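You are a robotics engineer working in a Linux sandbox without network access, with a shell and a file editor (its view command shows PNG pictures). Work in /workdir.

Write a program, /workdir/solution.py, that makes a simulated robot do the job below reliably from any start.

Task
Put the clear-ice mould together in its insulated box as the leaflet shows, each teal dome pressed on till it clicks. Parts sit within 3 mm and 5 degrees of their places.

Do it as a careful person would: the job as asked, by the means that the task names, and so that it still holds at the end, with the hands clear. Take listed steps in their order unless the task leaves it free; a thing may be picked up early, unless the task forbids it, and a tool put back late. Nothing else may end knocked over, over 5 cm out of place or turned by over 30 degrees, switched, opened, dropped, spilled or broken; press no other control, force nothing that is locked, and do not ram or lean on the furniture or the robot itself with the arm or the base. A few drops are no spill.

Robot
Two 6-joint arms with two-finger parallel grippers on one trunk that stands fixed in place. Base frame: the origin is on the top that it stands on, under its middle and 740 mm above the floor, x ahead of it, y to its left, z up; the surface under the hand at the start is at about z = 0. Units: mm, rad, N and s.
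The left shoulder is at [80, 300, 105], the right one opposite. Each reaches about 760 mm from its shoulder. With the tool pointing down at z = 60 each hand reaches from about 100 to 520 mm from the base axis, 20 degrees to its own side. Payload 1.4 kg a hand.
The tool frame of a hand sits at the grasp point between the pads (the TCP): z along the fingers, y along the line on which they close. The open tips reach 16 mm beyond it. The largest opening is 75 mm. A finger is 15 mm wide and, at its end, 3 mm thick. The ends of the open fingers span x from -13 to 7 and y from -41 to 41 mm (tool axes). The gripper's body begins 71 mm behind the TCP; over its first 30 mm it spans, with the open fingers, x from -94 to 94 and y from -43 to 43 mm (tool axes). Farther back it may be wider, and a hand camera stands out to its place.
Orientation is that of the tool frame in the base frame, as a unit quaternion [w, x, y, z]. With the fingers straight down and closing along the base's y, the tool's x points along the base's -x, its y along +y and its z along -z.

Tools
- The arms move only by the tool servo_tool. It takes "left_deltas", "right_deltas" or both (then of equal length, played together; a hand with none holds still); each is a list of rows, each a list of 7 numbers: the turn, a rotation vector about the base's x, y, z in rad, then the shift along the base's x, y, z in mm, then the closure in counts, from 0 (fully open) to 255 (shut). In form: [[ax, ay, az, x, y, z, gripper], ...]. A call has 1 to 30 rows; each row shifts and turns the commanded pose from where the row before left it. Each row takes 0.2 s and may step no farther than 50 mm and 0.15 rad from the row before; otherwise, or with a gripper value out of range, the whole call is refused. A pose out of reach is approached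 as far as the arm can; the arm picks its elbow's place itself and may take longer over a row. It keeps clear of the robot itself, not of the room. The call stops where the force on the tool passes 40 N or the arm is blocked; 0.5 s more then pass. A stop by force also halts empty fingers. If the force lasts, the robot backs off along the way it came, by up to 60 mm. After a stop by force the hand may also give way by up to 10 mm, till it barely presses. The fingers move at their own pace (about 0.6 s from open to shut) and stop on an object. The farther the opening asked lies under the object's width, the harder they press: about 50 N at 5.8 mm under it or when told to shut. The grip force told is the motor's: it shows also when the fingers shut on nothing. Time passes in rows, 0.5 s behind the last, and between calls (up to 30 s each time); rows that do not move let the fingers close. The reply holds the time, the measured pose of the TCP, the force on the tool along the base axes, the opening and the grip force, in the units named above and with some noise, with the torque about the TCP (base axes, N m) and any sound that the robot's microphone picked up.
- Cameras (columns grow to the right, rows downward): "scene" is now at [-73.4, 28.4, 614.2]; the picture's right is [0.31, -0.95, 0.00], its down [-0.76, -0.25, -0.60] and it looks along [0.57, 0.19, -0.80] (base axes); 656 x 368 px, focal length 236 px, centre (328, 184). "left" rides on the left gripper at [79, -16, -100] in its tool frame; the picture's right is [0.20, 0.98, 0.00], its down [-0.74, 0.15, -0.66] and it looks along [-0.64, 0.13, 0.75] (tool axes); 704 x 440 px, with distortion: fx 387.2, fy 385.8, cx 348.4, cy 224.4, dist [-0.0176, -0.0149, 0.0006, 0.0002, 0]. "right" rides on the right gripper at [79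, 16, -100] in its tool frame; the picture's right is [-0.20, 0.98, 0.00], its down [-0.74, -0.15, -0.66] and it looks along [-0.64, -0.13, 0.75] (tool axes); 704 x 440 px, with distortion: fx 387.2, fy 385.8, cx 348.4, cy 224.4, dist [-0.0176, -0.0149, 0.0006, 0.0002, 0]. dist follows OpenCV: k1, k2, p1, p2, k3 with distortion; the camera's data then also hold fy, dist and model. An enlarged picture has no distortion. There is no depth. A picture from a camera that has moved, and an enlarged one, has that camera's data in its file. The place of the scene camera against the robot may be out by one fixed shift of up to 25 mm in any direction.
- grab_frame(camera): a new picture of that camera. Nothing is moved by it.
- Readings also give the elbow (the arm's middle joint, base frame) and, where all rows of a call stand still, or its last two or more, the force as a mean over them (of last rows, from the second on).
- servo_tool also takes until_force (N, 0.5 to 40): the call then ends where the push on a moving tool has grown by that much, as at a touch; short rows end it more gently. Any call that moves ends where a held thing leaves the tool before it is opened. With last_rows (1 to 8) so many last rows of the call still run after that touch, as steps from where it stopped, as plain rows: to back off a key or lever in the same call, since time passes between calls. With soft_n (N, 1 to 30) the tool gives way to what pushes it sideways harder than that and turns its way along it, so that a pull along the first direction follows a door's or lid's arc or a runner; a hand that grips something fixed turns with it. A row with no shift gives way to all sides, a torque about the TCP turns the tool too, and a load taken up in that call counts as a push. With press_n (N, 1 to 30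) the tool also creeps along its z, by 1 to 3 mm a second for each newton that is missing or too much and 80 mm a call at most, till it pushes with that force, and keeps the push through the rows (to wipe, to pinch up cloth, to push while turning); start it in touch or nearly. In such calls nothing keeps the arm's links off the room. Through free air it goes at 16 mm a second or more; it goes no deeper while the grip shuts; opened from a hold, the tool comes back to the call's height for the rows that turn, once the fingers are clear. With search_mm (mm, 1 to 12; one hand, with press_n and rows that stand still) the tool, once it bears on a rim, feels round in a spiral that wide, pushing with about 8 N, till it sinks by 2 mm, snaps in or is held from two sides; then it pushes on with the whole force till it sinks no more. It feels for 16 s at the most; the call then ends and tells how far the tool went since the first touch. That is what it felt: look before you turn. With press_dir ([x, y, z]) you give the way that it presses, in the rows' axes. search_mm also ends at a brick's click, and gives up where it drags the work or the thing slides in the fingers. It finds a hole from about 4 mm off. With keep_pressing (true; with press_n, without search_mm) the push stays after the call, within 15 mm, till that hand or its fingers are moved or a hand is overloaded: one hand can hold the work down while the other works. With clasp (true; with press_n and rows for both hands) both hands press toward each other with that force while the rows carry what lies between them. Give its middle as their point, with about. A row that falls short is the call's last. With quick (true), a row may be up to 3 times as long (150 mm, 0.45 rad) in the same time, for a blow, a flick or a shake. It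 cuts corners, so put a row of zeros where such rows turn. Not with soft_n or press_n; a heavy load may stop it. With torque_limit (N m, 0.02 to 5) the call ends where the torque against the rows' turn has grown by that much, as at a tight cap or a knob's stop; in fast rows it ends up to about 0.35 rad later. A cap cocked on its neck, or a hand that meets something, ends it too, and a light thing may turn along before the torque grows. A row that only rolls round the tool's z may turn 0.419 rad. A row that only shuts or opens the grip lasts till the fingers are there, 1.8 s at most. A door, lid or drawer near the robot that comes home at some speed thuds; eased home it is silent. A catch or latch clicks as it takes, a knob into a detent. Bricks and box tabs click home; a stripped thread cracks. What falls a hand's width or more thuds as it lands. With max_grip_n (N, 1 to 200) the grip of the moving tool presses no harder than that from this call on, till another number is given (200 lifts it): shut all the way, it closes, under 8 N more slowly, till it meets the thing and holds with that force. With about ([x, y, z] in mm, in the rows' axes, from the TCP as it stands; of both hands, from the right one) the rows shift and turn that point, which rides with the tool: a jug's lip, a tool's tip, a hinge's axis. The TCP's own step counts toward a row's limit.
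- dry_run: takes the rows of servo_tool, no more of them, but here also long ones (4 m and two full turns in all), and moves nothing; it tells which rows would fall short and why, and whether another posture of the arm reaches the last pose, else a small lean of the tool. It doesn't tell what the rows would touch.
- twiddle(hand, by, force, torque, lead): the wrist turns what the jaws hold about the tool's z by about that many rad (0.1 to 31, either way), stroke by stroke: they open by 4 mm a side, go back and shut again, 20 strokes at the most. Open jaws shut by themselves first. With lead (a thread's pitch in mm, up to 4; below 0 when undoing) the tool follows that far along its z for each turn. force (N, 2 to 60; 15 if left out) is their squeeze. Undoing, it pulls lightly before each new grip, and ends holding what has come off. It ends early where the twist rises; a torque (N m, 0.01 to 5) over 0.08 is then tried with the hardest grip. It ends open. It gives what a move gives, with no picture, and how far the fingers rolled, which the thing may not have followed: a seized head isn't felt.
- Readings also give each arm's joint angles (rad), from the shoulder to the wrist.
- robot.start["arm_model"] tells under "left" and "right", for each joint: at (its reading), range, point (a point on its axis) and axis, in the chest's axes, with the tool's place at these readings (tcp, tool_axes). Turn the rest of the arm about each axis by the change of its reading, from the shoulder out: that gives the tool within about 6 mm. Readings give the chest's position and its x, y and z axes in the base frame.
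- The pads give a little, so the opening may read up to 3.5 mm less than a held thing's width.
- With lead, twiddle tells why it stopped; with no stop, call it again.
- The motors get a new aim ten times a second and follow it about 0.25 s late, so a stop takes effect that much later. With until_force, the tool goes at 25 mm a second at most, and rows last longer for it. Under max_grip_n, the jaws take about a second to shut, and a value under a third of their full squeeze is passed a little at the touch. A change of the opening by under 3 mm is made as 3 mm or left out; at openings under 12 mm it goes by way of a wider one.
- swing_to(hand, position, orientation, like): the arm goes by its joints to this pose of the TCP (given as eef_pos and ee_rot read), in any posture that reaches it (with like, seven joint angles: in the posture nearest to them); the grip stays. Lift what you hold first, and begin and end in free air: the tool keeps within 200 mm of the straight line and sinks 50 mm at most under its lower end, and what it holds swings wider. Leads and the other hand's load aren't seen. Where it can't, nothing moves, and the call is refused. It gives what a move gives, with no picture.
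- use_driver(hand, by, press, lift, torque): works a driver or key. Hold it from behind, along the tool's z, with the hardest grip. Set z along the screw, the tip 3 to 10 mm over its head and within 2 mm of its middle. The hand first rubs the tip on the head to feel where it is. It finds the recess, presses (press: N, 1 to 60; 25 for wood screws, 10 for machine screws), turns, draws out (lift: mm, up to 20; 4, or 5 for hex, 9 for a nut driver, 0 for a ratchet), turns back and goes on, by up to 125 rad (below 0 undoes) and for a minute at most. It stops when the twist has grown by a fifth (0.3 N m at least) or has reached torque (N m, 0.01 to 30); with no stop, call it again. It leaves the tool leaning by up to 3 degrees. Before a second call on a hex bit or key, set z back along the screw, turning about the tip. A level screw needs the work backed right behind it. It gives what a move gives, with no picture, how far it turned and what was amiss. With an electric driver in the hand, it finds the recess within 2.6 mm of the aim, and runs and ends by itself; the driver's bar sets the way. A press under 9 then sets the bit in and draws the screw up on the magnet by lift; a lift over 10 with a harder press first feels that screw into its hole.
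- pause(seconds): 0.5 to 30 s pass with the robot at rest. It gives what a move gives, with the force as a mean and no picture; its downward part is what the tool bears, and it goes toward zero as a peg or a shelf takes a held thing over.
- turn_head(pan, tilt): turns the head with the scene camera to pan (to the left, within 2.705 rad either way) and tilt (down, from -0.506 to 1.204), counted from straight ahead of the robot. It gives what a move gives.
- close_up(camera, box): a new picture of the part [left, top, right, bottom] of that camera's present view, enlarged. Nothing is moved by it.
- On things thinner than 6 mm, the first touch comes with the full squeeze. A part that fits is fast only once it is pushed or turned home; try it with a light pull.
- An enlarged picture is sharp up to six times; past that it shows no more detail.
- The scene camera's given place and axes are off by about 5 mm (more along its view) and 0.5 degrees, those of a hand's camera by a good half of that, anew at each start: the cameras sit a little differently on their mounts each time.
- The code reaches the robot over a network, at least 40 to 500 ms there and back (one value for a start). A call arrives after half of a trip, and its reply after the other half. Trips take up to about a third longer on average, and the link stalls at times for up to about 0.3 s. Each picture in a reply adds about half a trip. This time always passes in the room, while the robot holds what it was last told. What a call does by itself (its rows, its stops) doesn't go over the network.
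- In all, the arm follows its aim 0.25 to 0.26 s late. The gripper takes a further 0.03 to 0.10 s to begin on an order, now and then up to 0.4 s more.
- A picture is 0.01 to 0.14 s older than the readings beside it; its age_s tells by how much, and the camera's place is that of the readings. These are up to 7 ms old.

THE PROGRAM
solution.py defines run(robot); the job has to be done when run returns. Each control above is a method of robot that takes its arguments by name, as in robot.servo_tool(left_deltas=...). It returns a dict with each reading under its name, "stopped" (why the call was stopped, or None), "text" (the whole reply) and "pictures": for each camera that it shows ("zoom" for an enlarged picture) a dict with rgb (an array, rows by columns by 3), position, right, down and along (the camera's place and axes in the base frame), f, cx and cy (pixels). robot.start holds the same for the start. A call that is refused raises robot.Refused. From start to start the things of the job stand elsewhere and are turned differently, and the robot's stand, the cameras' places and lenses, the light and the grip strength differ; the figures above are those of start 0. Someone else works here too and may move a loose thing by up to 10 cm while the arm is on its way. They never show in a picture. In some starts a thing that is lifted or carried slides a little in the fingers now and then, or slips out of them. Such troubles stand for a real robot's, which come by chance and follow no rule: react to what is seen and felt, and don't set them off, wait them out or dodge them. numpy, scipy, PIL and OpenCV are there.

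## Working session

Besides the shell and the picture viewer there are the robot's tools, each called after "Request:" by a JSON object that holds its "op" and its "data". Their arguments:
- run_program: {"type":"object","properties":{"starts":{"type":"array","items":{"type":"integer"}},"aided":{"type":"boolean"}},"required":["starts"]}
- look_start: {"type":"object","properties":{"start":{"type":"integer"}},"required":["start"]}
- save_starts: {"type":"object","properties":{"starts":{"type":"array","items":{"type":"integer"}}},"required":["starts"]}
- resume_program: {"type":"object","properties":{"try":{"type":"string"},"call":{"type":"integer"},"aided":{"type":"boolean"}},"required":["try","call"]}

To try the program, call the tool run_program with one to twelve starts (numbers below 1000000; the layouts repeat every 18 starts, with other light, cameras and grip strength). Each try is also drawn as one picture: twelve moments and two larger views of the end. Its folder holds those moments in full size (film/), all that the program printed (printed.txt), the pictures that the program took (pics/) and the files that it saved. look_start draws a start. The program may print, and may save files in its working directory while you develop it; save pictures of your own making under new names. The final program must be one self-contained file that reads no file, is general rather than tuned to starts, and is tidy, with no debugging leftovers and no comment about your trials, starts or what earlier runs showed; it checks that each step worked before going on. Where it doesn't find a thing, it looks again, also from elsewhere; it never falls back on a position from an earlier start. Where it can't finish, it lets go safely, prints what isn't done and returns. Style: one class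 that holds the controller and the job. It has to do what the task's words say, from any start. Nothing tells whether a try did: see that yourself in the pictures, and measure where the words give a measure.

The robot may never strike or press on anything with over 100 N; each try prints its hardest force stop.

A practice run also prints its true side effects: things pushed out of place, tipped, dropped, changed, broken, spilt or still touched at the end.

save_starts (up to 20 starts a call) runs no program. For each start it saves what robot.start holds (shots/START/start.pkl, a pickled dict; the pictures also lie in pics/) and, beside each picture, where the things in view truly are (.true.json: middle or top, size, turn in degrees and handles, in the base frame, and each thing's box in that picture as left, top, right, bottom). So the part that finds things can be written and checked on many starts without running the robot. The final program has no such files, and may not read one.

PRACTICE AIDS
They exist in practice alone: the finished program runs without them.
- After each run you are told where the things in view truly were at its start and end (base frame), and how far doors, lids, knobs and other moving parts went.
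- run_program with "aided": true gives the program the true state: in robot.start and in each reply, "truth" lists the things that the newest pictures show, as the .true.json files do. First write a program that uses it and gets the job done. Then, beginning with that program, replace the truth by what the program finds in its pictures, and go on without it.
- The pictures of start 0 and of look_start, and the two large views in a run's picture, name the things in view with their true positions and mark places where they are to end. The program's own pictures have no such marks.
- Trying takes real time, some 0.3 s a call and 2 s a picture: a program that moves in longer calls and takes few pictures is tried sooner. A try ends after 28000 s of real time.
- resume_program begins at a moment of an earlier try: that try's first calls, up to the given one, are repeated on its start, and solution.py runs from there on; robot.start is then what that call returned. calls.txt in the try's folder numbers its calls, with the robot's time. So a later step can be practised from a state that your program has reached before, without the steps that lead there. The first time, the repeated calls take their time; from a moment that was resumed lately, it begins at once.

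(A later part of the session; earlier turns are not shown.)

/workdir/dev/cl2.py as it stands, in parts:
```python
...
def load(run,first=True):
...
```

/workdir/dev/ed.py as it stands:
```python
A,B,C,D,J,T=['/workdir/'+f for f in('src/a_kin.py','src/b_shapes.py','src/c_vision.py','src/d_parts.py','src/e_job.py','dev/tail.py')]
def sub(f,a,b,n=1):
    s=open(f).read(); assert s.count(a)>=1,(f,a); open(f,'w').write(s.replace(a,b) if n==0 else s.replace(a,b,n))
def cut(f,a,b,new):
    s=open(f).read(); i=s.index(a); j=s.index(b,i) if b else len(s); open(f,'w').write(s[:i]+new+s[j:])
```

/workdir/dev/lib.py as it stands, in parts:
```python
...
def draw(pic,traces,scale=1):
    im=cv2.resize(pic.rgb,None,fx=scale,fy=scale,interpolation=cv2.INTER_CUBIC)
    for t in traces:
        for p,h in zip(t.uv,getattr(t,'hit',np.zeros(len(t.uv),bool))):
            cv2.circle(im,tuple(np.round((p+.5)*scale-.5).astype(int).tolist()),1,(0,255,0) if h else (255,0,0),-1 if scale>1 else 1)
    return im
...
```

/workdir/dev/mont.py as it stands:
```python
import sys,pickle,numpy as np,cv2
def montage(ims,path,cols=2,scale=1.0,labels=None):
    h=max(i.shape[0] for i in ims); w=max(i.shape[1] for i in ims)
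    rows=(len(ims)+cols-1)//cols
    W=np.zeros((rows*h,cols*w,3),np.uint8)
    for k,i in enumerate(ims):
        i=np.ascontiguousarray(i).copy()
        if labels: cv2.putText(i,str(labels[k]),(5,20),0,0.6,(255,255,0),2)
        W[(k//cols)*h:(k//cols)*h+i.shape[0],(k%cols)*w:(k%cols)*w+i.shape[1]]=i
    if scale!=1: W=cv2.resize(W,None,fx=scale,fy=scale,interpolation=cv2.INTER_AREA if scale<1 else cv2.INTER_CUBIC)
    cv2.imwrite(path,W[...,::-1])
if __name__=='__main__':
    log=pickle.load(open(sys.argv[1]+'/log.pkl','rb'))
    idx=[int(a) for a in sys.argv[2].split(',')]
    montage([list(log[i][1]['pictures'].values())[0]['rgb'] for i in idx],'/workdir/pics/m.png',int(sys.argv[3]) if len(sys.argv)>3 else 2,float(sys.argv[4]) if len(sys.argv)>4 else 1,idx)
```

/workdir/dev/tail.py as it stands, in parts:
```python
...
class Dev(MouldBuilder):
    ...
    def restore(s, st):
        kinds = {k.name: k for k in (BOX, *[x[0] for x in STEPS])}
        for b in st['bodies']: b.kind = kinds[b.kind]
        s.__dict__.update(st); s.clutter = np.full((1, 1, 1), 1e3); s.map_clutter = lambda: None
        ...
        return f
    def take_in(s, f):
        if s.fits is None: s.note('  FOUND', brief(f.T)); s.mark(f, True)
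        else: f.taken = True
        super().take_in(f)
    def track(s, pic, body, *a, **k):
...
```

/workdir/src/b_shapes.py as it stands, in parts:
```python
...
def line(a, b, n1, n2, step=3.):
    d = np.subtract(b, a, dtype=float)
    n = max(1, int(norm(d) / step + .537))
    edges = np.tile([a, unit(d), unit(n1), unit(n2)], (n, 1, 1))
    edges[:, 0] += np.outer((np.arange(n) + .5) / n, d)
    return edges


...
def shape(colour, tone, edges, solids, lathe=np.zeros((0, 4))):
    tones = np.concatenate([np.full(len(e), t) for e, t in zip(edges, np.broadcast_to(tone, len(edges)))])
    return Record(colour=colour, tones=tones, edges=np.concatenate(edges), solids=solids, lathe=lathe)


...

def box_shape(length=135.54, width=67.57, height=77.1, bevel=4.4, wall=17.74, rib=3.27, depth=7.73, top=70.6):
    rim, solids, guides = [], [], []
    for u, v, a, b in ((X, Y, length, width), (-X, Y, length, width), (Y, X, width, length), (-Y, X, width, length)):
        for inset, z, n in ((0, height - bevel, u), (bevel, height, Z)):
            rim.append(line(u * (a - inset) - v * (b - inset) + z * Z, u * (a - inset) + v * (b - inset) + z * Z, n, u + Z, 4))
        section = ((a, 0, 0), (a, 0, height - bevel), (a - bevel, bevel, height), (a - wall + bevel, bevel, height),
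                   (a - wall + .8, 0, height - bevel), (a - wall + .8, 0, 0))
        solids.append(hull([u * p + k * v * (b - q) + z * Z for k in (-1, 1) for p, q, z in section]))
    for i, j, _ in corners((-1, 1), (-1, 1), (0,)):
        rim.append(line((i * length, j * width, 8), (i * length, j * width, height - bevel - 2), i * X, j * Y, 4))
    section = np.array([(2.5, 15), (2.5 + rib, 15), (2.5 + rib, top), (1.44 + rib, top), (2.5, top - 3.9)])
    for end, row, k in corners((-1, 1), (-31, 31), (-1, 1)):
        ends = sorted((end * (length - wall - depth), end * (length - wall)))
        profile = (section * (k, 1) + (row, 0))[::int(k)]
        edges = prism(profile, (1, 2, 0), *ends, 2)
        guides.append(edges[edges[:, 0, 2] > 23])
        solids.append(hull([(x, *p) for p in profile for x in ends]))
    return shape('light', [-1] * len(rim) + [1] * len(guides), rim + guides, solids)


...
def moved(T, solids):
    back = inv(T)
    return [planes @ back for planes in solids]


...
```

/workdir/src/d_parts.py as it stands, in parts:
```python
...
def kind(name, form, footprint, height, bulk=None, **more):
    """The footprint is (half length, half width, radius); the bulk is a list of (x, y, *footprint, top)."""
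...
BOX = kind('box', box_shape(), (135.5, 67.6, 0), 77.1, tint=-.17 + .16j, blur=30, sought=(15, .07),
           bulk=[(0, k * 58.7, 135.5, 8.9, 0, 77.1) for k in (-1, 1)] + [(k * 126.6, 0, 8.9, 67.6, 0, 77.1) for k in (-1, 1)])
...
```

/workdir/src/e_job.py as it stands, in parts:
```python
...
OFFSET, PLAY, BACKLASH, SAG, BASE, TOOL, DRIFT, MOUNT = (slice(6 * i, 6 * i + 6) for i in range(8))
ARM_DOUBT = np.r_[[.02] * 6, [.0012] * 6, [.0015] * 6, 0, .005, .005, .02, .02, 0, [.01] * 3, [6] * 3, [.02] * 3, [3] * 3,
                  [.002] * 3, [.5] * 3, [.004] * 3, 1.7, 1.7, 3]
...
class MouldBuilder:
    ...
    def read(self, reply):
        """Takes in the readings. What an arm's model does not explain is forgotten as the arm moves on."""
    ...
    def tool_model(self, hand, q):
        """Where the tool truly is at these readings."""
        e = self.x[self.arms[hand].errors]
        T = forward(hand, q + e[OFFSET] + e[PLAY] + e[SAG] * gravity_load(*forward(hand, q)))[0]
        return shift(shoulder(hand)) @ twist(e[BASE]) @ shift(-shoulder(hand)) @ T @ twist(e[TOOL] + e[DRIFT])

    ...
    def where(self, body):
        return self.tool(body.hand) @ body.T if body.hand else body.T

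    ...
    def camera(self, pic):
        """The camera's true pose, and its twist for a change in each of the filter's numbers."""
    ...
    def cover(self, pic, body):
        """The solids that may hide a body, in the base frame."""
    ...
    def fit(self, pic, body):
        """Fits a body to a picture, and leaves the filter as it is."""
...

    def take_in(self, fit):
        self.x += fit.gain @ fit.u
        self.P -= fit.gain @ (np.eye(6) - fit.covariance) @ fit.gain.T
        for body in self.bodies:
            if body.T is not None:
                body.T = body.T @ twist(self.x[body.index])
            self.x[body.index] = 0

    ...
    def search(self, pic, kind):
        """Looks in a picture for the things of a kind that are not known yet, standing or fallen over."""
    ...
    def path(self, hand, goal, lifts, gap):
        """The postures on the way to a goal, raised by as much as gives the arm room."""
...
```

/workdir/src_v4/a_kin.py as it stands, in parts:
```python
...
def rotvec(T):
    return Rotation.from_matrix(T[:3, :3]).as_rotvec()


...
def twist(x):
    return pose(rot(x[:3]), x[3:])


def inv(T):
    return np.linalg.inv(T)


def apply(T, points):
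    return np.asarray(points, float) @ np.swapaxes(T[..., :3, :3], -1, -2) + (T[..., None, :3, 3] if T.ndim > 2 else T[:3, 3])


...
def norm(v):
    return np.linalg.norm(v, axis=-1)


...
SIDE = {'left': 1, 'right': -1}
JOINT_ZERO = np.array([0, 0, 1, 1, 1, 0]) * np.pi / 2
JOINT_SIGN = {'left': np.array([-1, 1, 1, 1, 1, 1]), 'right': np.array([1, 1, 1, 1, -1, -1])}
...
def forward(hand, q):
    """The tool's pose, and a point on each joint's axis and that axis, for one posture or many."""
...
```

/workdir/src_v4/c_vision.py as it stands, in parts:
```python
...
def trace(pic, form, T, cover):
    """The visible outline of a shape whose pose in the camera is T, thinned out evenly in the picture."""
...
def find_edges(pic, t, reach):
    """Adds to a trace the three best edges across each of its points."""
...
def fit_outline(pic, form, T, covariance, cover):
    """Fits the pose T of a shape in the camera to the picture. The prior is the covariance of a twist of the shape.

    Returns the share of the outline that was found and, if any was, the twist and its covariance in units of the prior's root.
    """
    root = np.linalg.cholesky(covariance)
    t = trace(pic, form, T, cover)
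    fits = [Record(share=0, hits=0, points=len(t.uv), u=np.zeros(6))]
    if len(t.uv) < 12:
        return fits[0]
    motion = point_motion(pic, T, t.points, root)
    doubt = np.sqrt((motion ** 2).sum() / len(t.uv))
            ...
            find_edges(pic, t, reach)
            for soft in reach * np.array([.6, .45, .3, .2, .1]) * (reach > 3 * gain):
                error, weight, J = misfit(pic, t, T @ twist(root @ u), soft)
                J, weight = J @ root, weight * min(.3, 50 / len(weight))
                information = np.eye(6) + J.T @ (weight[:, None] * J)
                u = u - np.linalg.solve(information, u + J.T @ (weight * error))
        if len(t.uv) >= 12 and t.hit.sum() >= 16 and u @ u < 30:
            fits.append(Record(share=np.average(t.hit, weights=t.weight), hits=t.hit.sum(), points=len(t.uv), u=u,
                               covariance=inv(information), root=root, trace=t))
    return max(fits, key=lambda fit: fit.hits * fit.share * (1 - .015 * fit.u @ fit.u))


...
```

View /workdir/pics/m.png

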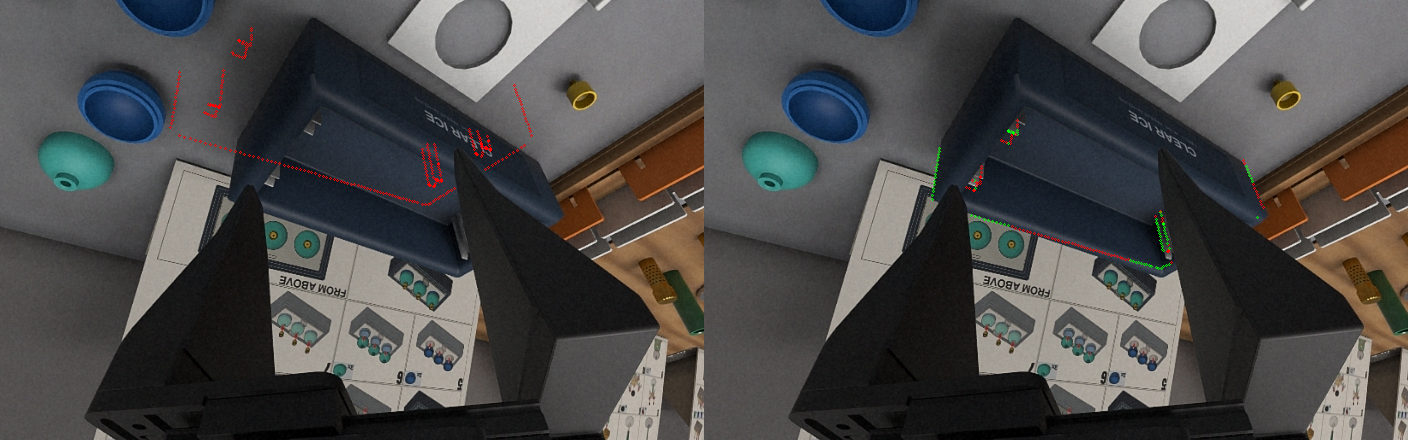

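```bash
cd /workdir/dev; cat > u4.py <<'E'
from r1 import *
np.set_printoptions(precision=1,suppress=True,linewidth=200)
j,pic,b=restore('018_start8',4); P=j.P.copy()
for g in (1.3,1.6,2,3):
    j.P=P.copy(); k=j.arms['right'].errors; s=np.ones(len(j.x)); s[k][OFFSET]=g; s[k][TOOL]=g; s[k][SAG]=g; j.P=P*s*s[:,None]
    f=j.fit(pic,b); print(g,'%.2f %d/%d u2 %.1f'%(f.share,f.hits,f.points,f.u@f.u),np.degrees(f.root@f.u)[:3],(f.root@f.u)[3:])
seen=set()
for d in sorted(glob.glob('/workdir/runs/01[368]*'))[::-1]:
    n=d.split('start')[1]
    fs=sorted(glob.glob(d+'/state_*.pkl'),key=lambda s:int(s.split('_')[-1][:-4]))
    if n in seen or not fs: continue
    seen.add(n); st=pickle.load(open(fs[-1],'rb')); j=MouldBuilder.__new__(MouldBuilder); j.__dict__.update(st)
    for h in SIDE:
        e=j.x[j.arms[h].errors]; q=np.array([-.6*SIDE[h],.5,-.2,-.6,0,0]); E=inv(forward(h,q)[0])@j.tool_model(h,q)
        print(n.rjust(2),h[0],'off',np.degrees(e[OFFSET]),'sag',e[SAG][1:5]*1e3,'tool',np.degrees(e[TOOL][:3]),e[TOOL][3:],'base',np.degrees(e[BASE][:3]),'E %.1f %.0f'%(np.degrees(norm(rotvec(E))),norm(E[:3,3])))
E
python3 u4.py | sed 's/ \+/ /g;s/\[ /[/g'
```

```text
1.3 0.70 121/172 u2 11.5 [-2.6 -6.8 -1.9] [61.7 -19.7 44.6]
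1.6 0.62 109/175 u2 7.4 [-4. -7.7 -0.7] [62.5 -23.9 41.7]
2 0.53 94/176 u2 4.8 [-3.5 -7.8 -0.2] [61.2 -23.6 52.3]
3 0.54 92/170 u2 2.5 [-3.4 -7.8 -0.2] [61.2 -23.6 52.3]
 9 l off [0.5 -0. 0.8 1.8 -0.7 0.2] sag [1. 1.3 5.8 17. ] tool [0. 0.4 0.1] [1.3 0.1 -0.4] base [0.2 -1.3 0.1] E 2.9 11
 9 r off [-0.3 1.1 -0.8 0.7 0.6 0.7] sag [0.8 -2.3 7.4 -9.1] tool [-0.3 0.1 -0.6] [0.4 2.4 -0.3] base [-0.2 -0.2 -0.1] E 1.6 8
 8 l off [-0. 0. 0.3 1.6 0.2 -0.9] sag [0.8 0.3 5.9 17. ] tool [-0.1 0.4 1.8] [1.1 1.3 0.2] base [-0.1 -1. -0. ] E 3.6 7
 8 r off [0.4 0.7 0.7 7.3 0.3 0.7] sag [1.7 -12.5 34.7 -0. ] tool [0.9 0.4 -1.3] [3.1 -3.8 3.9] base [-0.3 -0.6 0.1] E 6.9 30
 7 l off [0.1 -0. 0.2 -1.2 -1.2 0.5] sag [1.3 0.5 2.7 20.4] tool [-0.1 0.5 -0.7] [1.2 -0.8 -1.1] base [0.1 -1.2 0. ] E 1.3 1
 7 r off [0.1 0.3 -0.1 1.4 -1.4 0.8] sag [1.1 -1.1 6.3 -2.5] tool [0.3 0.4 -0.5] [0.4 -1.6 -0.7] base [-0.1 -0.3 0. ] E 3.2 5
 6 l off [0.4 -0.4 0.2 2.5 -0.4 0.6] sag [0.9 0.3 7.9 3.9] tool [0. 0.4 -0.1] [1.3 -0.5 0.7] base [-0.1 -0.5 0.1] E 3.0 10
 6 r off [-0.2 -0.1 -0. -0.8 1.1 1.2] sag [0.7 1.5 1.3 6.5] tool [-0. 0.4 -1.3] [0.1 -1. -1.3] base [-0. -0.7 -0.1] E 2.6 3
 4 l off [0.1 0.1 0.3 2.8 -1.2 0.2] sag [1.1 0.2 7.5 19.2] tool [0. 0.4 -0.3] [1.8 -0.4 0.6] base [-0.1 -1.2 0. ] E 3.2 11
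 4 r off [0.4 0.3 0.1 1.4 -1.7 -0.8] sag [0.5 -1.4 7. -3.1] tool [0.3 -0. 0.7] [1.3 0.3 -1. ] base [-0.1 -0.3 0.1] E 2.8 8
 2 l off [0.2 -0.1 1.1 3.5 -0.8 -0.6] sag [1.2 -1. 8.8 16.3] tool [-0. 0.4 0.2] [2. 0.2 1.5] base [0.2 -1.2 0. ] E 4.4 9
 2 r off [0.1 -0.1 0. 1.7 -0.3 -1.4] sag [0.6 -1.4 12.5 2.4] tool [-0. 0.2 0.9] [1.9 0.9 1.2] base [-0.1 -0.1 0. ] E 2.7 10
17 l off [0.7 -0.2 -0. 3.6 -2.4 0.9] sag [1. 1.2 7.8 12. ] tool [0.1 0.2 -0.8] [1. -0.8 -0.1] base [-0.6 -0.7 0.2] E 4.9 14
17 r off [0.1 0.1 0.1 1.1 -0.9 -0.7] sag [1. 0.8 8.4 1. ] tool [0. 0.4 0.7] [0.2 1.2 -0.5] base [0. -0.5 0. ] E 2.6 4
16 l off [0.7 -0.3 -0.4 0.3 -1.6 -1. ] sag [0.8 0.6 4. 5.2] tool [-0.1 0.3 0.8] [1.1 0.8 0.2] base [0.3 -0.5 0.2] E 1.7 7
16 r off [-0. -0. -0.7 -3.9 0.3 0.3] sag [0.6 -0.7 5.9 -1.4] tool [-0.2 0.2 -0.2] [-0.4 -0.4 -2.1] base [-0.2 -0.3 -0. ] E 4.6 11
14 l off [-0.4 0.3 0.3 3.1 1.8 -1.2] sag [1. 0.8 8.8 8.8] tool [-0. 0.4 1. ] [1.7 0.7 1.7] base [0.2 -1.2 -0.1] E 5.6 8
14 r off [0.4 0.3 -0.2 -1.2 -1.4 0.3] sag [0.8 -1.2 7.2 -1.2] tool [0. 0.3 -0.5] [0.7 0.1 -1.1] base [0.1 -0.8 0.1] E 2.6 7
13 l off [0.2 0.3 -0.2 -2.9 -1.8 0.7] sag [0.9 -0.8 1.8 -1.4] tool [0. 0.3 -1.1] [0.1 -0.8 -1.1] base [0.1 -1.2 0. ] E 3.7 6
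13 r off [-0.1 0.3 -0.2 -2. -0.4 2.1] sag [1. 2.3 2.5 0.3] tool [0.1 0.5 -2.3] [1.1 -1.5 -0.2] base [-0. -1.2 -0. ] E 5.0 10
10 l off [-0.1 -0.5 -0.4 -1.4 0.9 0.2] sag [1.2 2. 2. 15.6] tool [-0. 0.4 -0.5] [1.8 -0.4 0.8] base [0. -0.8 -0. ] E 1.7 6
10 r off [-0.4 0. -0.2 0.7 1.7 1.2] sag [0.8 0.3 -0.7 -3.1] tool [-0. 0.5 -0.8] [1.3 -1. 0.8] base [-0.1 -0.5 -0.1] E 2.6 5
 0 l off [0.8 -0.1 0.4 1.5 -3.3 0.8] sag [1. 0.3 5.4 10. ] tool [-0. 0.4 -0.5] [1.4 -0.6 0.6] base [0.2 -0.5 0.2] E 4.1 5
 0 r off [-0.4 -0.1 0. 1.9 0.3 -0.1] sag [0.8 -1.3 10.7 2. ] tool [-0.1 0.4 -0.3] [1.4 -0.2 1.1] base [-0.2 -0.5 -0.1] E 2.1 6
15 l off [0.1 0.3 0.4 1.9 -1.3 -1.6] sag [0.7 -0.4 9.9 11.4] tool [-0. 0.2 1.6] [1.7 0.8 0.7] base [0.1 -1. 0. ] E 4.2 4
15 r off [-0.3 -0.3 -0.5 -1.6 0.7 2.5] sag [1. 0. 2.2 -6.6] tool [-0.1 0.4 -1.5] [-0.3 -0.4 -2.4] base [-0.3 -0.5 -0.1] E 4.2 4
12 l off [-0.5 0. -0.4 1.3 1.6 -2. ] sag [1.3 2.6 2. 15.3] tool [-0. 0.4 1.2] [0.6 1. -1.1] base [-0.3 -1.1 -0.1] E 4.9 2
12 r off [0. 0. 0. 0. 0. 0.] sag [0. 0. 0. 0.] tool [0. 0. 0.] [0. 0. 0.] base [0. 0. 0.] E 0.2 1
11 l off [0.2 0.6 -0. 1.9 -0.8 0.4] sag [0.5 -0.3 14.6 10.8] tool [-0. 0.2 -0. ] [1.6 -0.6 0.6] base [0.1 -1.1 0.1] E 2.1 7
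11 r off [-0.4 -0.3 -0.1 -2. 1.2 0.7] sag [0.8 2.6 1.8 -2.9] tool [-0.1 0.4 -1. ] [-1.2 -1. -3.6] base [-0.1 -0.6 -0.1] E 2.3 8
 1 l off [-0.2 -0.1 -0.1 -2.1 1.7 -2.4] sag [0.6 -0.3 0.9 -0.6] tool [-0.2 0.2 1.5] [1.1 1.3 -0.6] base [-0.2 -0.3 -0. ] E 4.8 9
 1 r off [0.6 -0.4 0.1 1.1 -1.9 -1.2] sag [0.6 -1.2 1.5 -2.7] tool [-0.1 0.3 1.5] [1.2 1.1 0.2] base [0. -0.1 0.1] E 2.5 6
```

```bash
cd /workdir/dev; cat > u5.py <<'E'
from r1 import *
np.set_printoptions(precision=1,suppress=True,linewidth=200)
ims=[]
for k in (4,5):
    j,pic,b=restore('018_start8',k); cam,_=j.camera(pic); cover=moved(inv(cam),j.cover(pic,b))
    if k==4:
        s=np.ones(len(j.x)); s[j.arms['right'].errors][OFFSET]=1.3; s[j.arms['right'].errors][TOOL]=1.3; j.P=j.P*s*s[:,None]
    f=j.fit(pic,b); T=inv(cam)@j.where(b)@twist(f.root@f.u); rng=np.random.default_rng(0); best=None
    for i in range(12):
        T1=T@twist(rng.normal(size=6)*np.r_[[.02]*3,[3]*3]*(i>0))
        g=fit_outline(pic,b.kind.form,T1,np.diag([.03]*3+[8]*3)**2,cover)
        if g.share:
            T2=T1@twist(g.root@g.u); E=inv(T)@T2; print(k,'%.2f %d/%d'%(g.share,g.hits,g.points),np.degrees(rotvec(E)),E[:3,3])
            if best is None or g.share>best.share: best=g
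    ims.append(draw(pic,[best.trace],1))
montage(ims,'/workdir/pics/m.png',2,1)
E
python3 u5.py
```

```text
4 0.78 138/177 [-3.3 -1.8 -2. ] [1.1 2.2 5.8]
4 0.78 138/177 [-3.3 -1.8 -2. ] [1.1 2.3 5.8]
4 0.78 137/175 [-3.4 -1.8 -1.9] [1.1 2.1 5.7]
4 0.79 139/176 [-3.3 -1.8 -2. ] [1.1 2.3 5.8]
4 0.78 138/176 [-3.3 -1.8 -2. ] [1.1 2.3 5.8]
4 0.78 138/176 [-3.4 -1.8 -1.9] [1.1 2.2 5.7]
4 0.78 138/176 [-3.3 -1.8 -1.9] [1.1 2.2 5.7]
4 0.78 139/178 [-3.2 -1.8 -2. ] [1.1 2.4 5.9]
4 0.79 140/178 [-3.2 -1.8 -2. ] [1.1 2.3 5.8]
4 0.78 138/176 [-3.4 -1.8 -1.9] [1.1 2.1 5.7]
4 0.63 117/186 [-3.3 -2.4 -1.3] [ 1.9  0.2 -6.7]
4 0.78 139/178 [-3.3 -1.8 -2. ] [1.1 2.3 5.8]
5 0.82 247/301 [-4.8  0.2 -0.4] [ 0.2 -3.9 -2.8]
5 0.75 215/286 [-4.3  0.3 -0.4] [ 0.1 -3.3 -2.5]
5 0.82 243/298 [-4.9  0.2 -0.4] [ 0.2 -4.  -2.9]
5 0.83 247/299 [-4.8  0.2 -0.4] [ 0.2 -3.8 -2.8]
5 0.59 167/285 [ 1.1  0.6 -0.7] [ -0.1   1.4 -10. ]
5 0.81 242/298 [-4.9  0.2 -0.4] [ 0.2 -3.9 -2.8]
5 0.81 243/299 [-4.9  0.2 -0.4] [ 0.2 -3.9 -2.8]
5 0.56 158/280 [ 1.5  0.5 -0.7] [-0.1  2.3 -9.1]
5 0.56 155/279 [ 1.5  0.6 -0.7] [-0.1  2.3 -9.2]
5 0.82 243/298 [-4.9  0.2 -0.4] [ 0.2 -4.  -2.9]
5 0.75 220/292 [-4.6  0.2 -0.4] [ 0.2 -3.7 -2.7]
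5 0.56 159/282 [-0.7  0.4 -0.5] [-0.1  0.5  0.3]
```

View /workdir/pics/m.png

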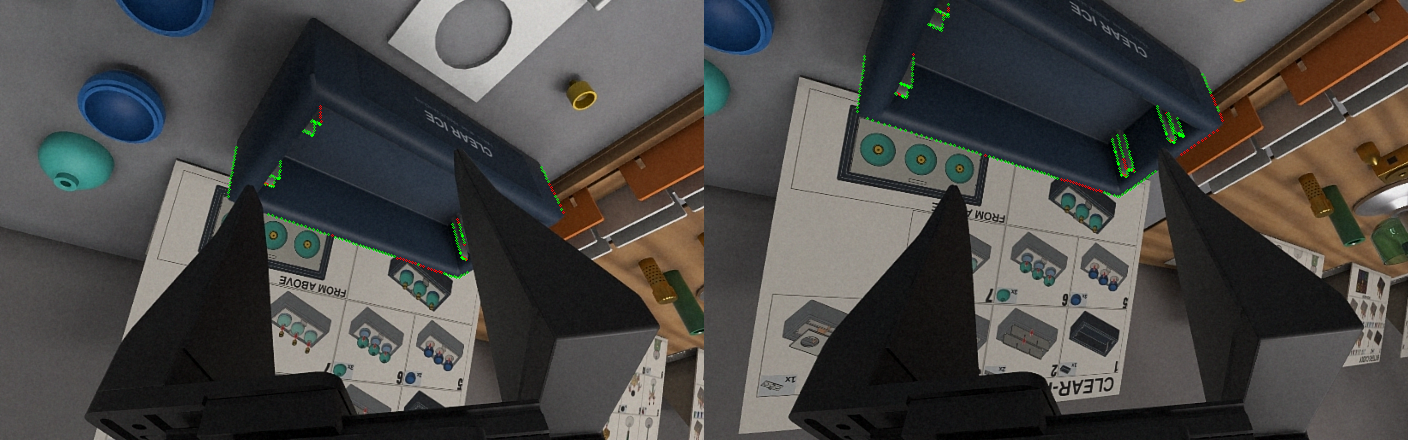

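```bash
cd /workdir/dev
python3 - <<'E'
from ed import *
sub(J,"ARM_DOUBT = np.r_[[.02] * 6, [.0012] * 6,","ARM_DOUBT = np.r_[[.015] * 3, .055, .035, .035, [.0012] * 6,")
E
cat > u6.py <<'E'
from r1 import *
import multiprocessing as mp
np.set_printoptions(precision=1,suppress=True,linewidth=200)
OLD=ARM_DOUBT.copy(); OLD[:6]=.02
def job(d):
    run=os.path.basename(d); out=[]
    log=open(d+'/log.txt').read().split('\n')
    for hand in ('right','left'):
        ks=[int(l.split(' o')[1][:3]) for l in log if ' %s box '%hand in l][:2]
        if not ks or ks[0]>30: continue
        j,pic,b=restore(run,ks[0]); k=j.arms[hand].errors; i=np.arange(k.start,k.start+6)
        j.P[i,i]+=ARM_DOUBT[:6]**2-OLD[:6]**2
        s=run[4:]+' '+hand[0]; P=j.P.copy()
        for n in range(3):
            j.P=P.copy(); f=j.fit(pic,b); s+=' %.2f(%d,%.0f)'%(f.share,f.points,f.u@f.u)
            if f.share: j.take_in(f)
        j2,pic2,b2=restore(run,ks[1]); q=j2.arms[hand].q; r={}
        for h in SIDE:
            qq=j2.arms[h].q; full=np.zeros(7); full[[0,1,3,4,5,6]]=qq*JOINT_SIGN[h]+JOINT_ZERO
            r.update({h+'_joint angles':full,h+'_eef_pos':forward(h,qq)[0][:3,3],h+'_finger_gap':j2.arms[h].gap,h+'_contact_force':[0,0,0]})
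        j.read(r); f=j.fit(pic2,b); s+=' | %.2f(%d,%.0f)'%(f.share,f.points,f.u@f.u)
        if f.share: j.take_in(f)
        out.append(s+' '+str(np.degrees(j.x[k][OFFSET][3:])))
    return out
if __name__=='__main__':
    with mp.Pool(2) as p:
        for o in p.map(job,sorted(glob.glob('/workdir/runs/018*'))+sorted(glob.glob('/workdir/runs/016_start[35]'))): print('   '.join(o))
E
time OMP_NUM_THREADS=1 python3 u6.py
```

```text
start0 r 0.63(268,1) 0.61(277,1) 0.75(294,2) | 0.80(248,1) [ 0.9 -0.7 -0. ]   start0 l 0.95(234,3) 0.95(234,0) 0.95(234,0) | 0.82(293,4) [ 1.5 -2.9  0.9]
start10 r 0.86(230,3) 0.86(230,0) 0.86(230,0) | 0.93(263,0) [0.8 0.7 1.7]   start10 l 0.72(300,1) 0.73(302,0) 0.73(302,0) | 0.78(312,0) [-1.3  0.7  0.5]
start13 r 0.69(248,5) 0.75(249,0) 0.75(249,0) | 0.76(254,1) [-1.8 -1.   2.8]   start13 l 0.83(266,2) 0.83(268,0) 0.83(266,0) | 0.81(301,3) [-2.6 -1.5  1. ]
start14 r 0.72(295,2) 0.76(298,0) 0.75(297,0) | 0.72(260,1) [-0.6 -1.6  0.6]   start14 l 0.85(244,4) 0.86(244,0) 0.86(244,0) | 0.78(279,3) [ 2.6  2.  -1.7]
start16 r 0.80(283,2) 0.77(284,0) 0.77(284,0) | 0.78(254,1) [-3.   0.1  0.2]   start16 l 0.82(271,1) 0.82(270,0) 0.82(270,0) | 0.71(288,2) [-0.4 -0.8 -0.9]
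start17 l 0.88(264,6) 0.88(264,0) 0.88(265,0) | 0.81(339,1) [ 2.8 -2.3  1.1]
start2 r 0.77(260,2) 0.77(260,0) 0.77(259,0) | 0.85(254,1) [ 1.9 -0.4 -1.2]   start2 l 0.76(249,1) 0.76(248,0) 0.76(248,0) | 0.73(298,2) [ 2.5 -0.5 -0.6]
start4 l 0.78(222,1) 0.78(221,0) 0.78(222,0) | 0.72(338,3) [ 2.4 -1.1  0.3]
start6 r 0.81(317,2) 0.81(318,0) 0.81(318,0) | 0.86(270,1) [-0.7  0.6  1.7]   start6 l 0.92(224,2) 0.91(223,0) 0.92(223,0) | 0.80(305,2) [1.8 0.1 0.3]
start7 r 0.85(224,3) 0.85(223,0) 0.85(222,0) | 0.88(267,1) [ 0.8 -1.6  1.2]   start7 l 0.67(258,1) 0.84(262,0) 0.84(262,0) | 0.77(331,1) [-0.8 -0.8  0.8]
start8 r 0.56(149,8) 0.69(170,6) 0.74(178,11) | 0.82(302,4) [7.  1.  1.2]   start8 l 0.87(276,5) 0.87(277,0) 0.87(277,0) | 0.79(308,1) [ 1.3  0.4 -2.7]
start9 r 0.86(266,2) 0.86(267,0) 0.86(267,0) | 0.88(265,1) [0.8 0.4 0.4]   start9 l 0.86(224,1) 0.86(225,0) 0.85(225,0) | 0.80(344,1) [ 1.9 -0.3  0.2]


real	0m25.328s
user	0m44.127s
sys	0m4.306s
```

```bash
cd /workdir; python3 - <<'E'
import glob,re,collections
c=collections.Counter()
for d in sorted(glob.glob('runs/018*')):
    held=marks=0; kind=''; on=False; lastheld=False
    for l in open(d+'/log.txt'):
        if 'PLAN' in l: kind=l.split('PLAN ')[1].split(' ')[0]
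        if 'TAKE_HOLD True' in l: on=True; held=marks=0; near=0
        if on and re.search(r'o\d+ (left|right) ',l):
            ok=' OK ' in l or ' WIDE ' in l
            if ' held ' in l: held+=ok; lastheld=ok
            else:
                marks+=ok
                if kind in('dome','vent','cup') and {'dome':' cup ','vent':' dome ','cup':' deck '}[kind] in l: near+=ok
        if on and 'LOWER' in l:
            key=(kind,'held' if held else 'NOHELD','last' if lastheld else 'NOLAST','marks' if marks else 'NOMARKS','near' if near else '-',l.split()[-1]); c[key]+=1
            if not held or not marks: print(d,l.strip(),key)
            held=marks=near=0
        if 'LET_GO' in l: on=False
for k in sorted(c): print(k,c[k])
E
```

```text
runs/018_start4 [177 278] LOWER True ('deck', 'held', 'last', 'NOMARKS', '-', 'True')
runs/018_start7 [220 398] LOWER True ('deck', 'held', 'last', 'NOMARKS', '-', 'True')
runs/018_start8 [577 1088] LOWER True ('dome', 'held', 'last', 'NOMARKS', '-', 'True')
runs/018_start8 [731 1339] LOWER True ('dome', 'held', 'last', 'NOMARKS', '-', 'True')
runs/018_start8 [886 1603] LOWER True ('dome', 'held', 'last', 'NOMARKS', '-', 'True')
runs/018_start9 [204 327] LOWER True ('deck', 'held', 'last', 'NOMARKS', '-', 'True')
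('cup', 'held', 'NOLAST', 'marks', 'near', 'True') 1
('cup', 'held', 'last', 'marks', 'near', 'True') 35
('deck', 'held', 'last', 'NOMARKS', '-', 'True') 3
('deck', 'held', 'last', 'marks', '-', 'True') 9
('dome', 'held', 'NOLAST', 'marks', '-', 'True') 1
('dome', 'held', 'last', 'NOMARKS', '-', 'True') 3
('dome', 'held', 'last', 'marks', '-', 'False') 4
('dome', 'held', 'last', 'marks', '-', 'True') 10
('dome', 'held', 'last', 'marks', 'near', 'False') 5
('dome', 'held', 'last', 'marks', 'near', 'True') 25
('long', 'held', 'last', 'marks', '-', 'True') 24
('short', 'held', 'last', 'marks', '-', 'True') 24
('vent', 'held', 'NOLAST', 'marks', 'near', 'True') 1
('vent', 'held', 'last', 'marks', 'near', 'True') 31
```

```bash
cd /workdir/dev; cat > u7.py <<'E'
from r1 import *
form=box_shape(); L,W=135.54,67.57
edges=[line(u*a-v*(b-3),u*a+v*(b-3),u,-Z,4) for u,v,a,b in ((X,Y,L,W),(-X,Y,L,W),(Y,X,W,L),(-Y,X,W,L))]
foot=shape('light',-1,edges,form.solids); ims=[]
for run,k in (('018_start8',6),('018_start8',3),('018_start9',4),('018_start9',5),('018_start9',3),('018_start2',4),('018_start2',5),('018_start2',3),('018_start10',5),('018_start10',3),('018_start6',6),('018_start6',3),('018_start0',6),('018_start0',3)):
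    j,pic,b=restore(run,k)
    for n in range(2):
        P=j.P.copy(); f=j.fit(pic,b); j.take_in(f); j.P=P
    cam,_=j.camera(pic); T=inv(cam)@b.T; t=trace(pic,foot,T,moved(inv(cam),j.cover(pic,b)))
    if len(t.uv)<5: continue
    find_edges(pic,t,6); ok=t.strength[:,0]>2; mm=t.found[ok,0]*apply(T,t.points[ok])[:,2]/pic.f[0]; eye=inv(T)[:3,3]
    print(run,k,pic.camera,'%.2f'%f.share,len(t.uv),ok.sum(),'px',np.percentile(t.found[ok,0],[15,50,85]),'mm',np.median(mm).round(2),'str',np.median(t.strength[:,0]).round(1),'eye',eye.round())
E
python3 u7.py
```

```text
018_start8 6 left 0.87 60 60 px [-2.3  -1.89  0.23] mm -1.63 str 14.4 eye [151. 200. 265.]
018_start8 3 scene 0.85 66 66 px [-1.66 -1.1  -0.73] mm -0.65 str 16.2 eye [-84. 532. 627.]
018_start9 4 right 0.86 58 58 px [-1.48 -1.22 -0.34] mm -1.07 str 18.5 eye [-193.  182.  268.]
018_start9 5 right 0.88 45 45 px [-1.22 -1.08 -0.37] mm -0.94 str 16.2 eye [-196.  166.  269.]
018_start9 3 scene 0.85 66 66 px [-3.17 -1.33 -0.67] mm -0.81 str 16.9 eye [-141.  471.  602.]
018_start2 4 right 0.77 69 69 px [-2.1  -1.29  0.  ] mm -1.21 str 13.9 eye [-177.  205.  268.]
018_start2 5 right 0.85 54 54 px [-2.12 -1.57  0.17] mm -1.38 str 12.9 eye [-161.  199.  268.]
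018_start2 3 scene 0.89 66 66 px [-1.19 -1.03 -0.77] mm -0.59 str 18.0 eye [-75. 534. 589.]
018_start10 5 right 0.93 42 42 px [-1.12 -1.   -0.7 ] mm -0.85 str 17.0 eye [-191.  160.  271.]
018_start10 3 scene 0.90 66 66 px [-1.27 -1.04 -0.72] mm -0.6 str 19.3 eye [-74. 538. 612.]
018_start6 6 left 0.91 67 67 px [-1.59 -1.44 -0.01] mm -1.21 str 11.8 eye [186. 179. 270.]
018_start6 3 scene 0.83 66 66 px [-1.35 -1.1  -0.81] mm -0.61 str 18.4 eye [ -8. 554. 602.]
018_start0 6 left 0.95 58 58 px [-1.38 -1.23 -0.15] mm -1.07 str 16.3 eye [183. 182. 274.]
018_start0 3 scene 0.89 66 66 px [-3.26 -1.82 -0.63] mm -1.27 str 16.5 eye [-24. 545. 613.]
```

```bash
cd /workdir/dev; python3 - <<'E'
from ed import *
sub(J,'''    def take_in(self, fit):
        self.x += fit.gain @ fit.u
        self.P -= fit.gain @ (np.eye(6) - fit.covariance) @ fit.gain.T
''','''    def take_in(self, fit, trust=1.):
        """With little trust the estimate follows the fit, but keeps enough doubt for a finer search."""
        self.x += fit.gain @ fit.u
        self.P -= fit.gain @ (np.eye(6) - inv(np.eye(6) + trust * fit.information)) @ fit.gain.T
''')
sub(C,"covariance=inv(information), root=root","information=information - np.eye(6), root=root")
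sub(C,"the twist and its covariance in units","the twist and the information on it in units")
sub(T,"def take_in(s, f):","def take_in(s, f, *a):")
sub(T,"super().take_in(f)","super().take_in(f, *a)")
E
grep -n "\.covariance" ../src/*.py tail.py; sed -i 's/j.P=P.copy(); f=j.fit(pic,b); s+=/f=j.fit(pic,b); s+=/; s/            if f.share: j.take_in(f)$/            if f.share: j.take_in(f,TR if n<2 else 1)/; s/^OLD=/TR=float(sys.argv[1]);OLD=/' u6.py; for t in 1e-4 1e-3; do OMP_NUM_THREADS=1 python3 u6.py $t; done
```

```text
start0 r 0.63(268,1) 0.59(261,0) 0.76(292,1) | 0.80(248,1) [ 1.  -0.6 -0. ]   start0 l 0.95(234,3) 0.95(234,0) 0.95(234,0) | 0.82(293,4) [ 1.5 -2.9  0.9]
start10 r 0.86(230,3) 0.86(230,0) 0.87(230,0) | 0.93(263,0) [0.8 0.7 1.7]   start10 l 0.72(300,1) 0.73(302,0) 0.73(302,0) | 0.78(314,0) [-1.3  0.7  0.5]
start13 r 0.69(248,5) 0.75(249,0) 0.75(249,0) | 0.76(255,1) [-1.8 -1.   2.8]   start13 l 0.83(266,2) 0.84(266,0) 0.84(266,0) | 0.81(301,3) [-2.6 -1.5  1. ]
start14 r 0.72(295,2) 0.76(298,0) 0.75(297,0) | 0.72(260,1) [-0.6 -1.6  0.6]   start14 l 0.85(244,4) 0.86(244,0) 0.86(244,0) | 0.78(279,3) [ 2.6  2.  -1.7]
start16 r 0.80(283,2) 0.78(281,0) 0.78(281,0) | 0.76(261,1) [-3.   0.1  0.2]   start16 l 0.82(271,1) 0.81(270,0) 0.81(270,0) | 0.71(288,2) [-0.4 -0.8 -0.9]
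start17 l 0.88(264,6) 0.88(265,0) 0.88(265,0) | 0.81(337,1) [ 2.8 -2.3  1.1]
start2 r 0.77(260,2) 0.77(260,0) 0.77(260,0) | 0.85(255,1) [ 1.9 -0.4 -1.2]   start2 l 0.76(249,1) 0.76(248,0) 0.76(249,0) | 0.73(301,3) [ 2.6 -0.5 -0.5]
start4 l 0.78(222,1) 0.78(222,0) 0.78(222,0) | 0.72(337,3) [ 2.4 -1.1  0.3]
start6 r 0.81(317,2) 0.81(318,0) 0.81(318,0) | 0.85(270,1) [-0.7  0.6  1.7]   start6 l 0.92(224,2) 0.92(223,0) 0.92(224,0) | 0.80(305,2) [1.8 0.2 0.3]
start7 r 0.85(224,3) 0.85(223,0) 0.85(223,0) | 0.88(267,1) [ 0.8 -1.6  1.2]   start7 l 0.67(258,1) 0.84(262,0) 0.84(262,0) | 0.77(332,1) [-0.8 -0.8  0.8]
start8 r 0.56(149,8) 0.66(140,1) 0.71(173,7) | 0.47(291,3) [ 4. -2.  2.]   start8 l 0.87(276,5) 0.88(277,0) 0.88(277,0) | 0.79(308,1) [ 1.3  0.4 -2.7]
start9 r 0.86(266,2) 0.86(267,0) 0.86(267,0) | 0.88(265,1) [0.8 0.4 0.4]   start9 l 0.86(224,1) 0.86(224,0) 0.86(224,0) | 0.80(344,1) [ 1.9 -0.3  0.2]


start0 r 0.63(268,1) 0.76(292,1) 0.77(296,0) | 0.80(248,1) [ 1.  -0.5  0. ]   start0 l 0.95(234,3) 0.95(235,0) 0.95(235,0) | 0.82(294,4) [ 1.5 -2.9  0.9]
start10 r 0.86(230,3) 0.86(230,0) 0.87(230,0) | 0.93(263,0) [0.8 0.7 1.7]   start10 l 0.72(300,1) 0.73(302,0) 0.73(302,0) | 0.78(314,0) [-1.3  0.7  0.5]
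start13 r 0.69(248,5) 0.75(249,1) 0.75(249,0) | 0.76(254,1) [-1.7 -1.   2.8]   start13 l 0.83(266,2) 0.84(268,0) 0.83(266,0) | 0.81(301,3) [-2.6 -1.5  1. ]
start14 r 0.72(295,2) 0.76(298,0) 0.75(297,0) | 0.72(260,1) [-0.6 -1.6  0.6]   start14 l 0.85(244,4) 0.86(244,0) 0.86(244,0) | 0.78(280,3) [ 2.6  2.  -1.8]
start16 r 0.80(283,2) 0.78(281,0) 0.78(281,0) | 0.76(261,1) [-3.   0.1  0.2]   start16 l 0.82(271,1) 0.83(268,0) 0.82(270,0) | 0.71(288,2) [-0.4 -0.8 -0.9]
start17 l 0.88(264,6) 0.88(265,0) 0.88(264,0) | 0.80(338,1) [ 2.8 -2.3  1.1]
start2 r 0.77(260,2) 0.77(259,0) 0.77(260,0) | 0.85(254,1) [ 1.8 -0.4 -1.3]   start2 l 0.76(249,1) 0.76(249,0) 0.76(249,0) | 0.74(299,3) [ 2.5 -0.5 -0.6]
start4 l 0.78(222,1) 0.78(222,0) 0.78(222,0) | 0.72(338,3) [ 2.4 -1.1  0.3]
start6 r 0.81(317,2) 0.81(318,0) 0.81(319,0) | 0.86(269,1) [-0.7  0.6  1.7]   start6 l 0.92(224,2) 0.92(223,0) 0.92(223,0) | 0.80(305,2) [1.8 0.2 0.3]
start7 r 0.85(224,3) 0.85(223,0) 0.85(223,0) | 0.88(266,1) [ 0.8 -1.6  1.2]   start7 l 0.67(258,1) 0.84(262,0) 0.84(262,0) | 0.77(331,1) [-0.8 -0.8  0.8]
start8 r 0.56(149,8) 0.67(139,3) 0.69(139,0) | 0.36(269,5) [ 2.1 -2.6  1.2]   start8 l 0.87(276,5) 0.88(277,0) 0.88(279,0) | 0.79(306,1) [ 1.3  0.4 -2.7]
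start9 r 0.86(266,2) 0.86(267,0) 0.86(267,0) | 0.88(265,1) [0.8 0.4 0.4]   start9 l 0.86(224,1) 0.86(224,0) 0.86(224,0) | 0.80(344,1) [ 1.9 -0.3  0.2]
```

```bash
cd /workdir/dev; cat > u8.py <<'E'
from r1 import *
import lib, multiprocessing as mp
np.set_printoptions(precision=1,suppress=True,linewidth=200)
OLD=ARM_DOUBT.copy(); OLD[:6]=.02
L,W=135.54-1.1,67.57-1.1
base=box_shape(); foot=np.concatenate([line(u*a-v*(b-3),u*a+v*(b-3),u,-Z,4) for u,v,a,b in ((X,Y,L,W),(-X,Y,L,W),(Y,X,W,L),(-Y,X,W,L))])
full=Record(**{**base.__dict__,'edges':np.r_[base.edges,foot],'tones':np.r_[base.tones,-np.ones(len(foot))]})
def solve(j,pic,b,form,trusts):
    BOX.form=form; P=j.P.copy()
    for tr in trusts:
        f=j.fit(pic,b)
        if f.share: j.take_in(f,tr)
    return f
def job(d):
    run=os.path.basename(d); out=[]
    log=open(d+'/log.txt').read().split('\n')
    for hand in ('right','left'):
        ks=[int(l.split(' o')[1][:3]) for l in log if ' %s box '%hand in l][:1]
        if not ks or ks[0]>30: continue
        j,pic,b=restore(run,ks[0]); k=j.arms[hand].errors; i=np.arange(k.start,k.start+6)
        j.P[i,i]+=ARM_DOUBT[:6]**2-OLD[:6]**2; x0,P0,T0=j.x.copy(),j.P.copy(),b.T.copy()
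        f=solve(j,pic,b,full,(0,0,0,1)); true=inv(j.camera(pic)[0])@b.T; xt=j.x.copy(); rng=np.random.default_rng(ks[0]+len(run)); res=[]
        for n in range(4):
            e=rng.normal(size=3); e=e/norm(e)*2.4*ARM_DOUBT[3:6]; r=[]
            for form,trusts in CONF:
                j.x,j.P,b.T=x0.copy(),P0.copy(),T0.copy(); j.x[i[3:]]=xt[i[3:]]+e
                g=solve(j,pic,b,form,trusts); E=inv(true)@inv(j.camera(pic)[0])@b.T
                r.append((np.degrees(norm(rotvec(E)))<1.2 and norm(E[:3,3])<4,g.share))
            res.append(r)
        out.append((run[4:]+hand[0],f.share,np.array(res)))
    return out
CONF=[(base,(0,0,1)),(full,(1,)),(full,(0,0,1)),(full,(1e-4,1e-3,1))]
if __name__=='__main__':
    with mp.Pool(2) as p: R=sum(p.map(job,sorted(glob.glob('/workdir/runs/018*'))),[])
    print(' '.join('%s %.2f'%r[:2] for r in R)); A=np.concatenate([r[2] for r in R])
    for c in range(len(CONF)): ok=A[:,c,0]>0; print(c,ok.sum(),len(ok),'good min',np.sort(A[ok,c,1])[:5].round(2).tolist(),'bad',np.sort(A[~ok,c,1])[::-1][:10].round(2).tolist())
E
time OMP_NUM_THREADS=1 python3 u8.py
```

```text
start0r 0.76 start0l 0.95 start10r 0.86 start10l 0.73 start13r 0.75 start13l 0.83 start14r 0.75 start14l 0.86 start16r 0.77 start16l 0.82 start17l 0.88 start2r 0.77 start2l 0.76 start4l 0.78 start6r 0.81 start6l 0.91 start7r 0.85 start7l 0.84 start8r 0.65 start8l 0.87 start9r 0.86 start9l 0.86
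0 83 88 good min [0.66, 0.73, 0.73, 0.73, 0.74] bad [0.78, 0.73, 0.71, 0.68, 0.53]
1 67 88 good min [0.7, 0.7, 0.71, 0.72, 0.72] bad [0.88, 0.86, 0.86, 0.84, 0.8, 0.78, 0.77, 0.76, 0.75, 0.74]
2 83 88 good min [0.66, 0.73, 0.73, 0.73, 0.74] bad [0.78, 0.73, 0.71, 0.68, 0.53]
3 84 88 good min [0.73, 0.73, 0.73, 0.74, 0.75] bad [0.78, 0.78, 0.71, 0.55]
real	5m23.381s
user	9m28.387s
sys	1m2.610s
```

```bash
cd /workdir/dev; python3 - <<'E'
from ed import *
sub(B,"wall=17.74, rib","draft=1.1, wall=17.74, rib")
sub(B,"for inset, z, n in ((0, height - bevel, u), (bevel, height, Z)):\n            rim.append(line(u * (a - inset) - v * (b - inset) + z * Z, u * (a - inset) + v * (b - inset) + z * Z, n, u + Z, 4))",
"for inset, z, *normals in ((draft, 0, u, -Z), (0, height - bevel, u, u + Z), (bevel, height, Z, u + Z)):\n            rim.append(line(u * (a - inset) - v * (b - inset) + z * Z, u * (a - inset) + v * (b - inset) + z * Z, *normals, 4))")
sub(B,"section = ((a, 0, 0), (a, 0,","section = ((a - draft, draft, 0), (a, 0,")
sub(B,"(a - wall + .8, 0, 0))","(a - wall + .8, draft, 0))")
E
python3 - <<'E'
s=open('u8.py').read()
a=s.index('base=box_shape()'); b=s.index('def solve')
s=s[:a]+'full=box_shape()\n'+s[b:]
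s=s.replace("CONF=[(base,(0,0,1)),(full,(1,)),(full,(0,0,1)),(full,(1e-4,1e-3,1))]","CONF=[(full,(0,0,1)),(full,(1e-4,1e-3,1))]")
open('u8.py','w').write(s)
E
time OMP_NUM_THREADS=1 python3 u8.py
```

```text
start0r 0.82 start0l 0.90 start10r 0.83 start10l 0.78 start13r 0.82 start13l 0.90 start14r 0.79 start14l 0.84 start16r 0.78 start16l 0.85 start17l 0.85 start2r 0.78 start2l 0.85 start4l 0.83 start6r 0.80 start6l 0.86 start7r 0.86 start7l 0.86 start8r 0.86 start8l 0.86 start9r 0.84 start9l 0.89
0 87 88 good min [0.77, 0.78, 0.78, 0.78, 0.78] bad [0.61]
1 88 88 good min [0.77, 0.78, 0.78, 0.78, 0.78] bad []
real	3m35.843s
user	6m16.706s
sys	0m43.694s
```

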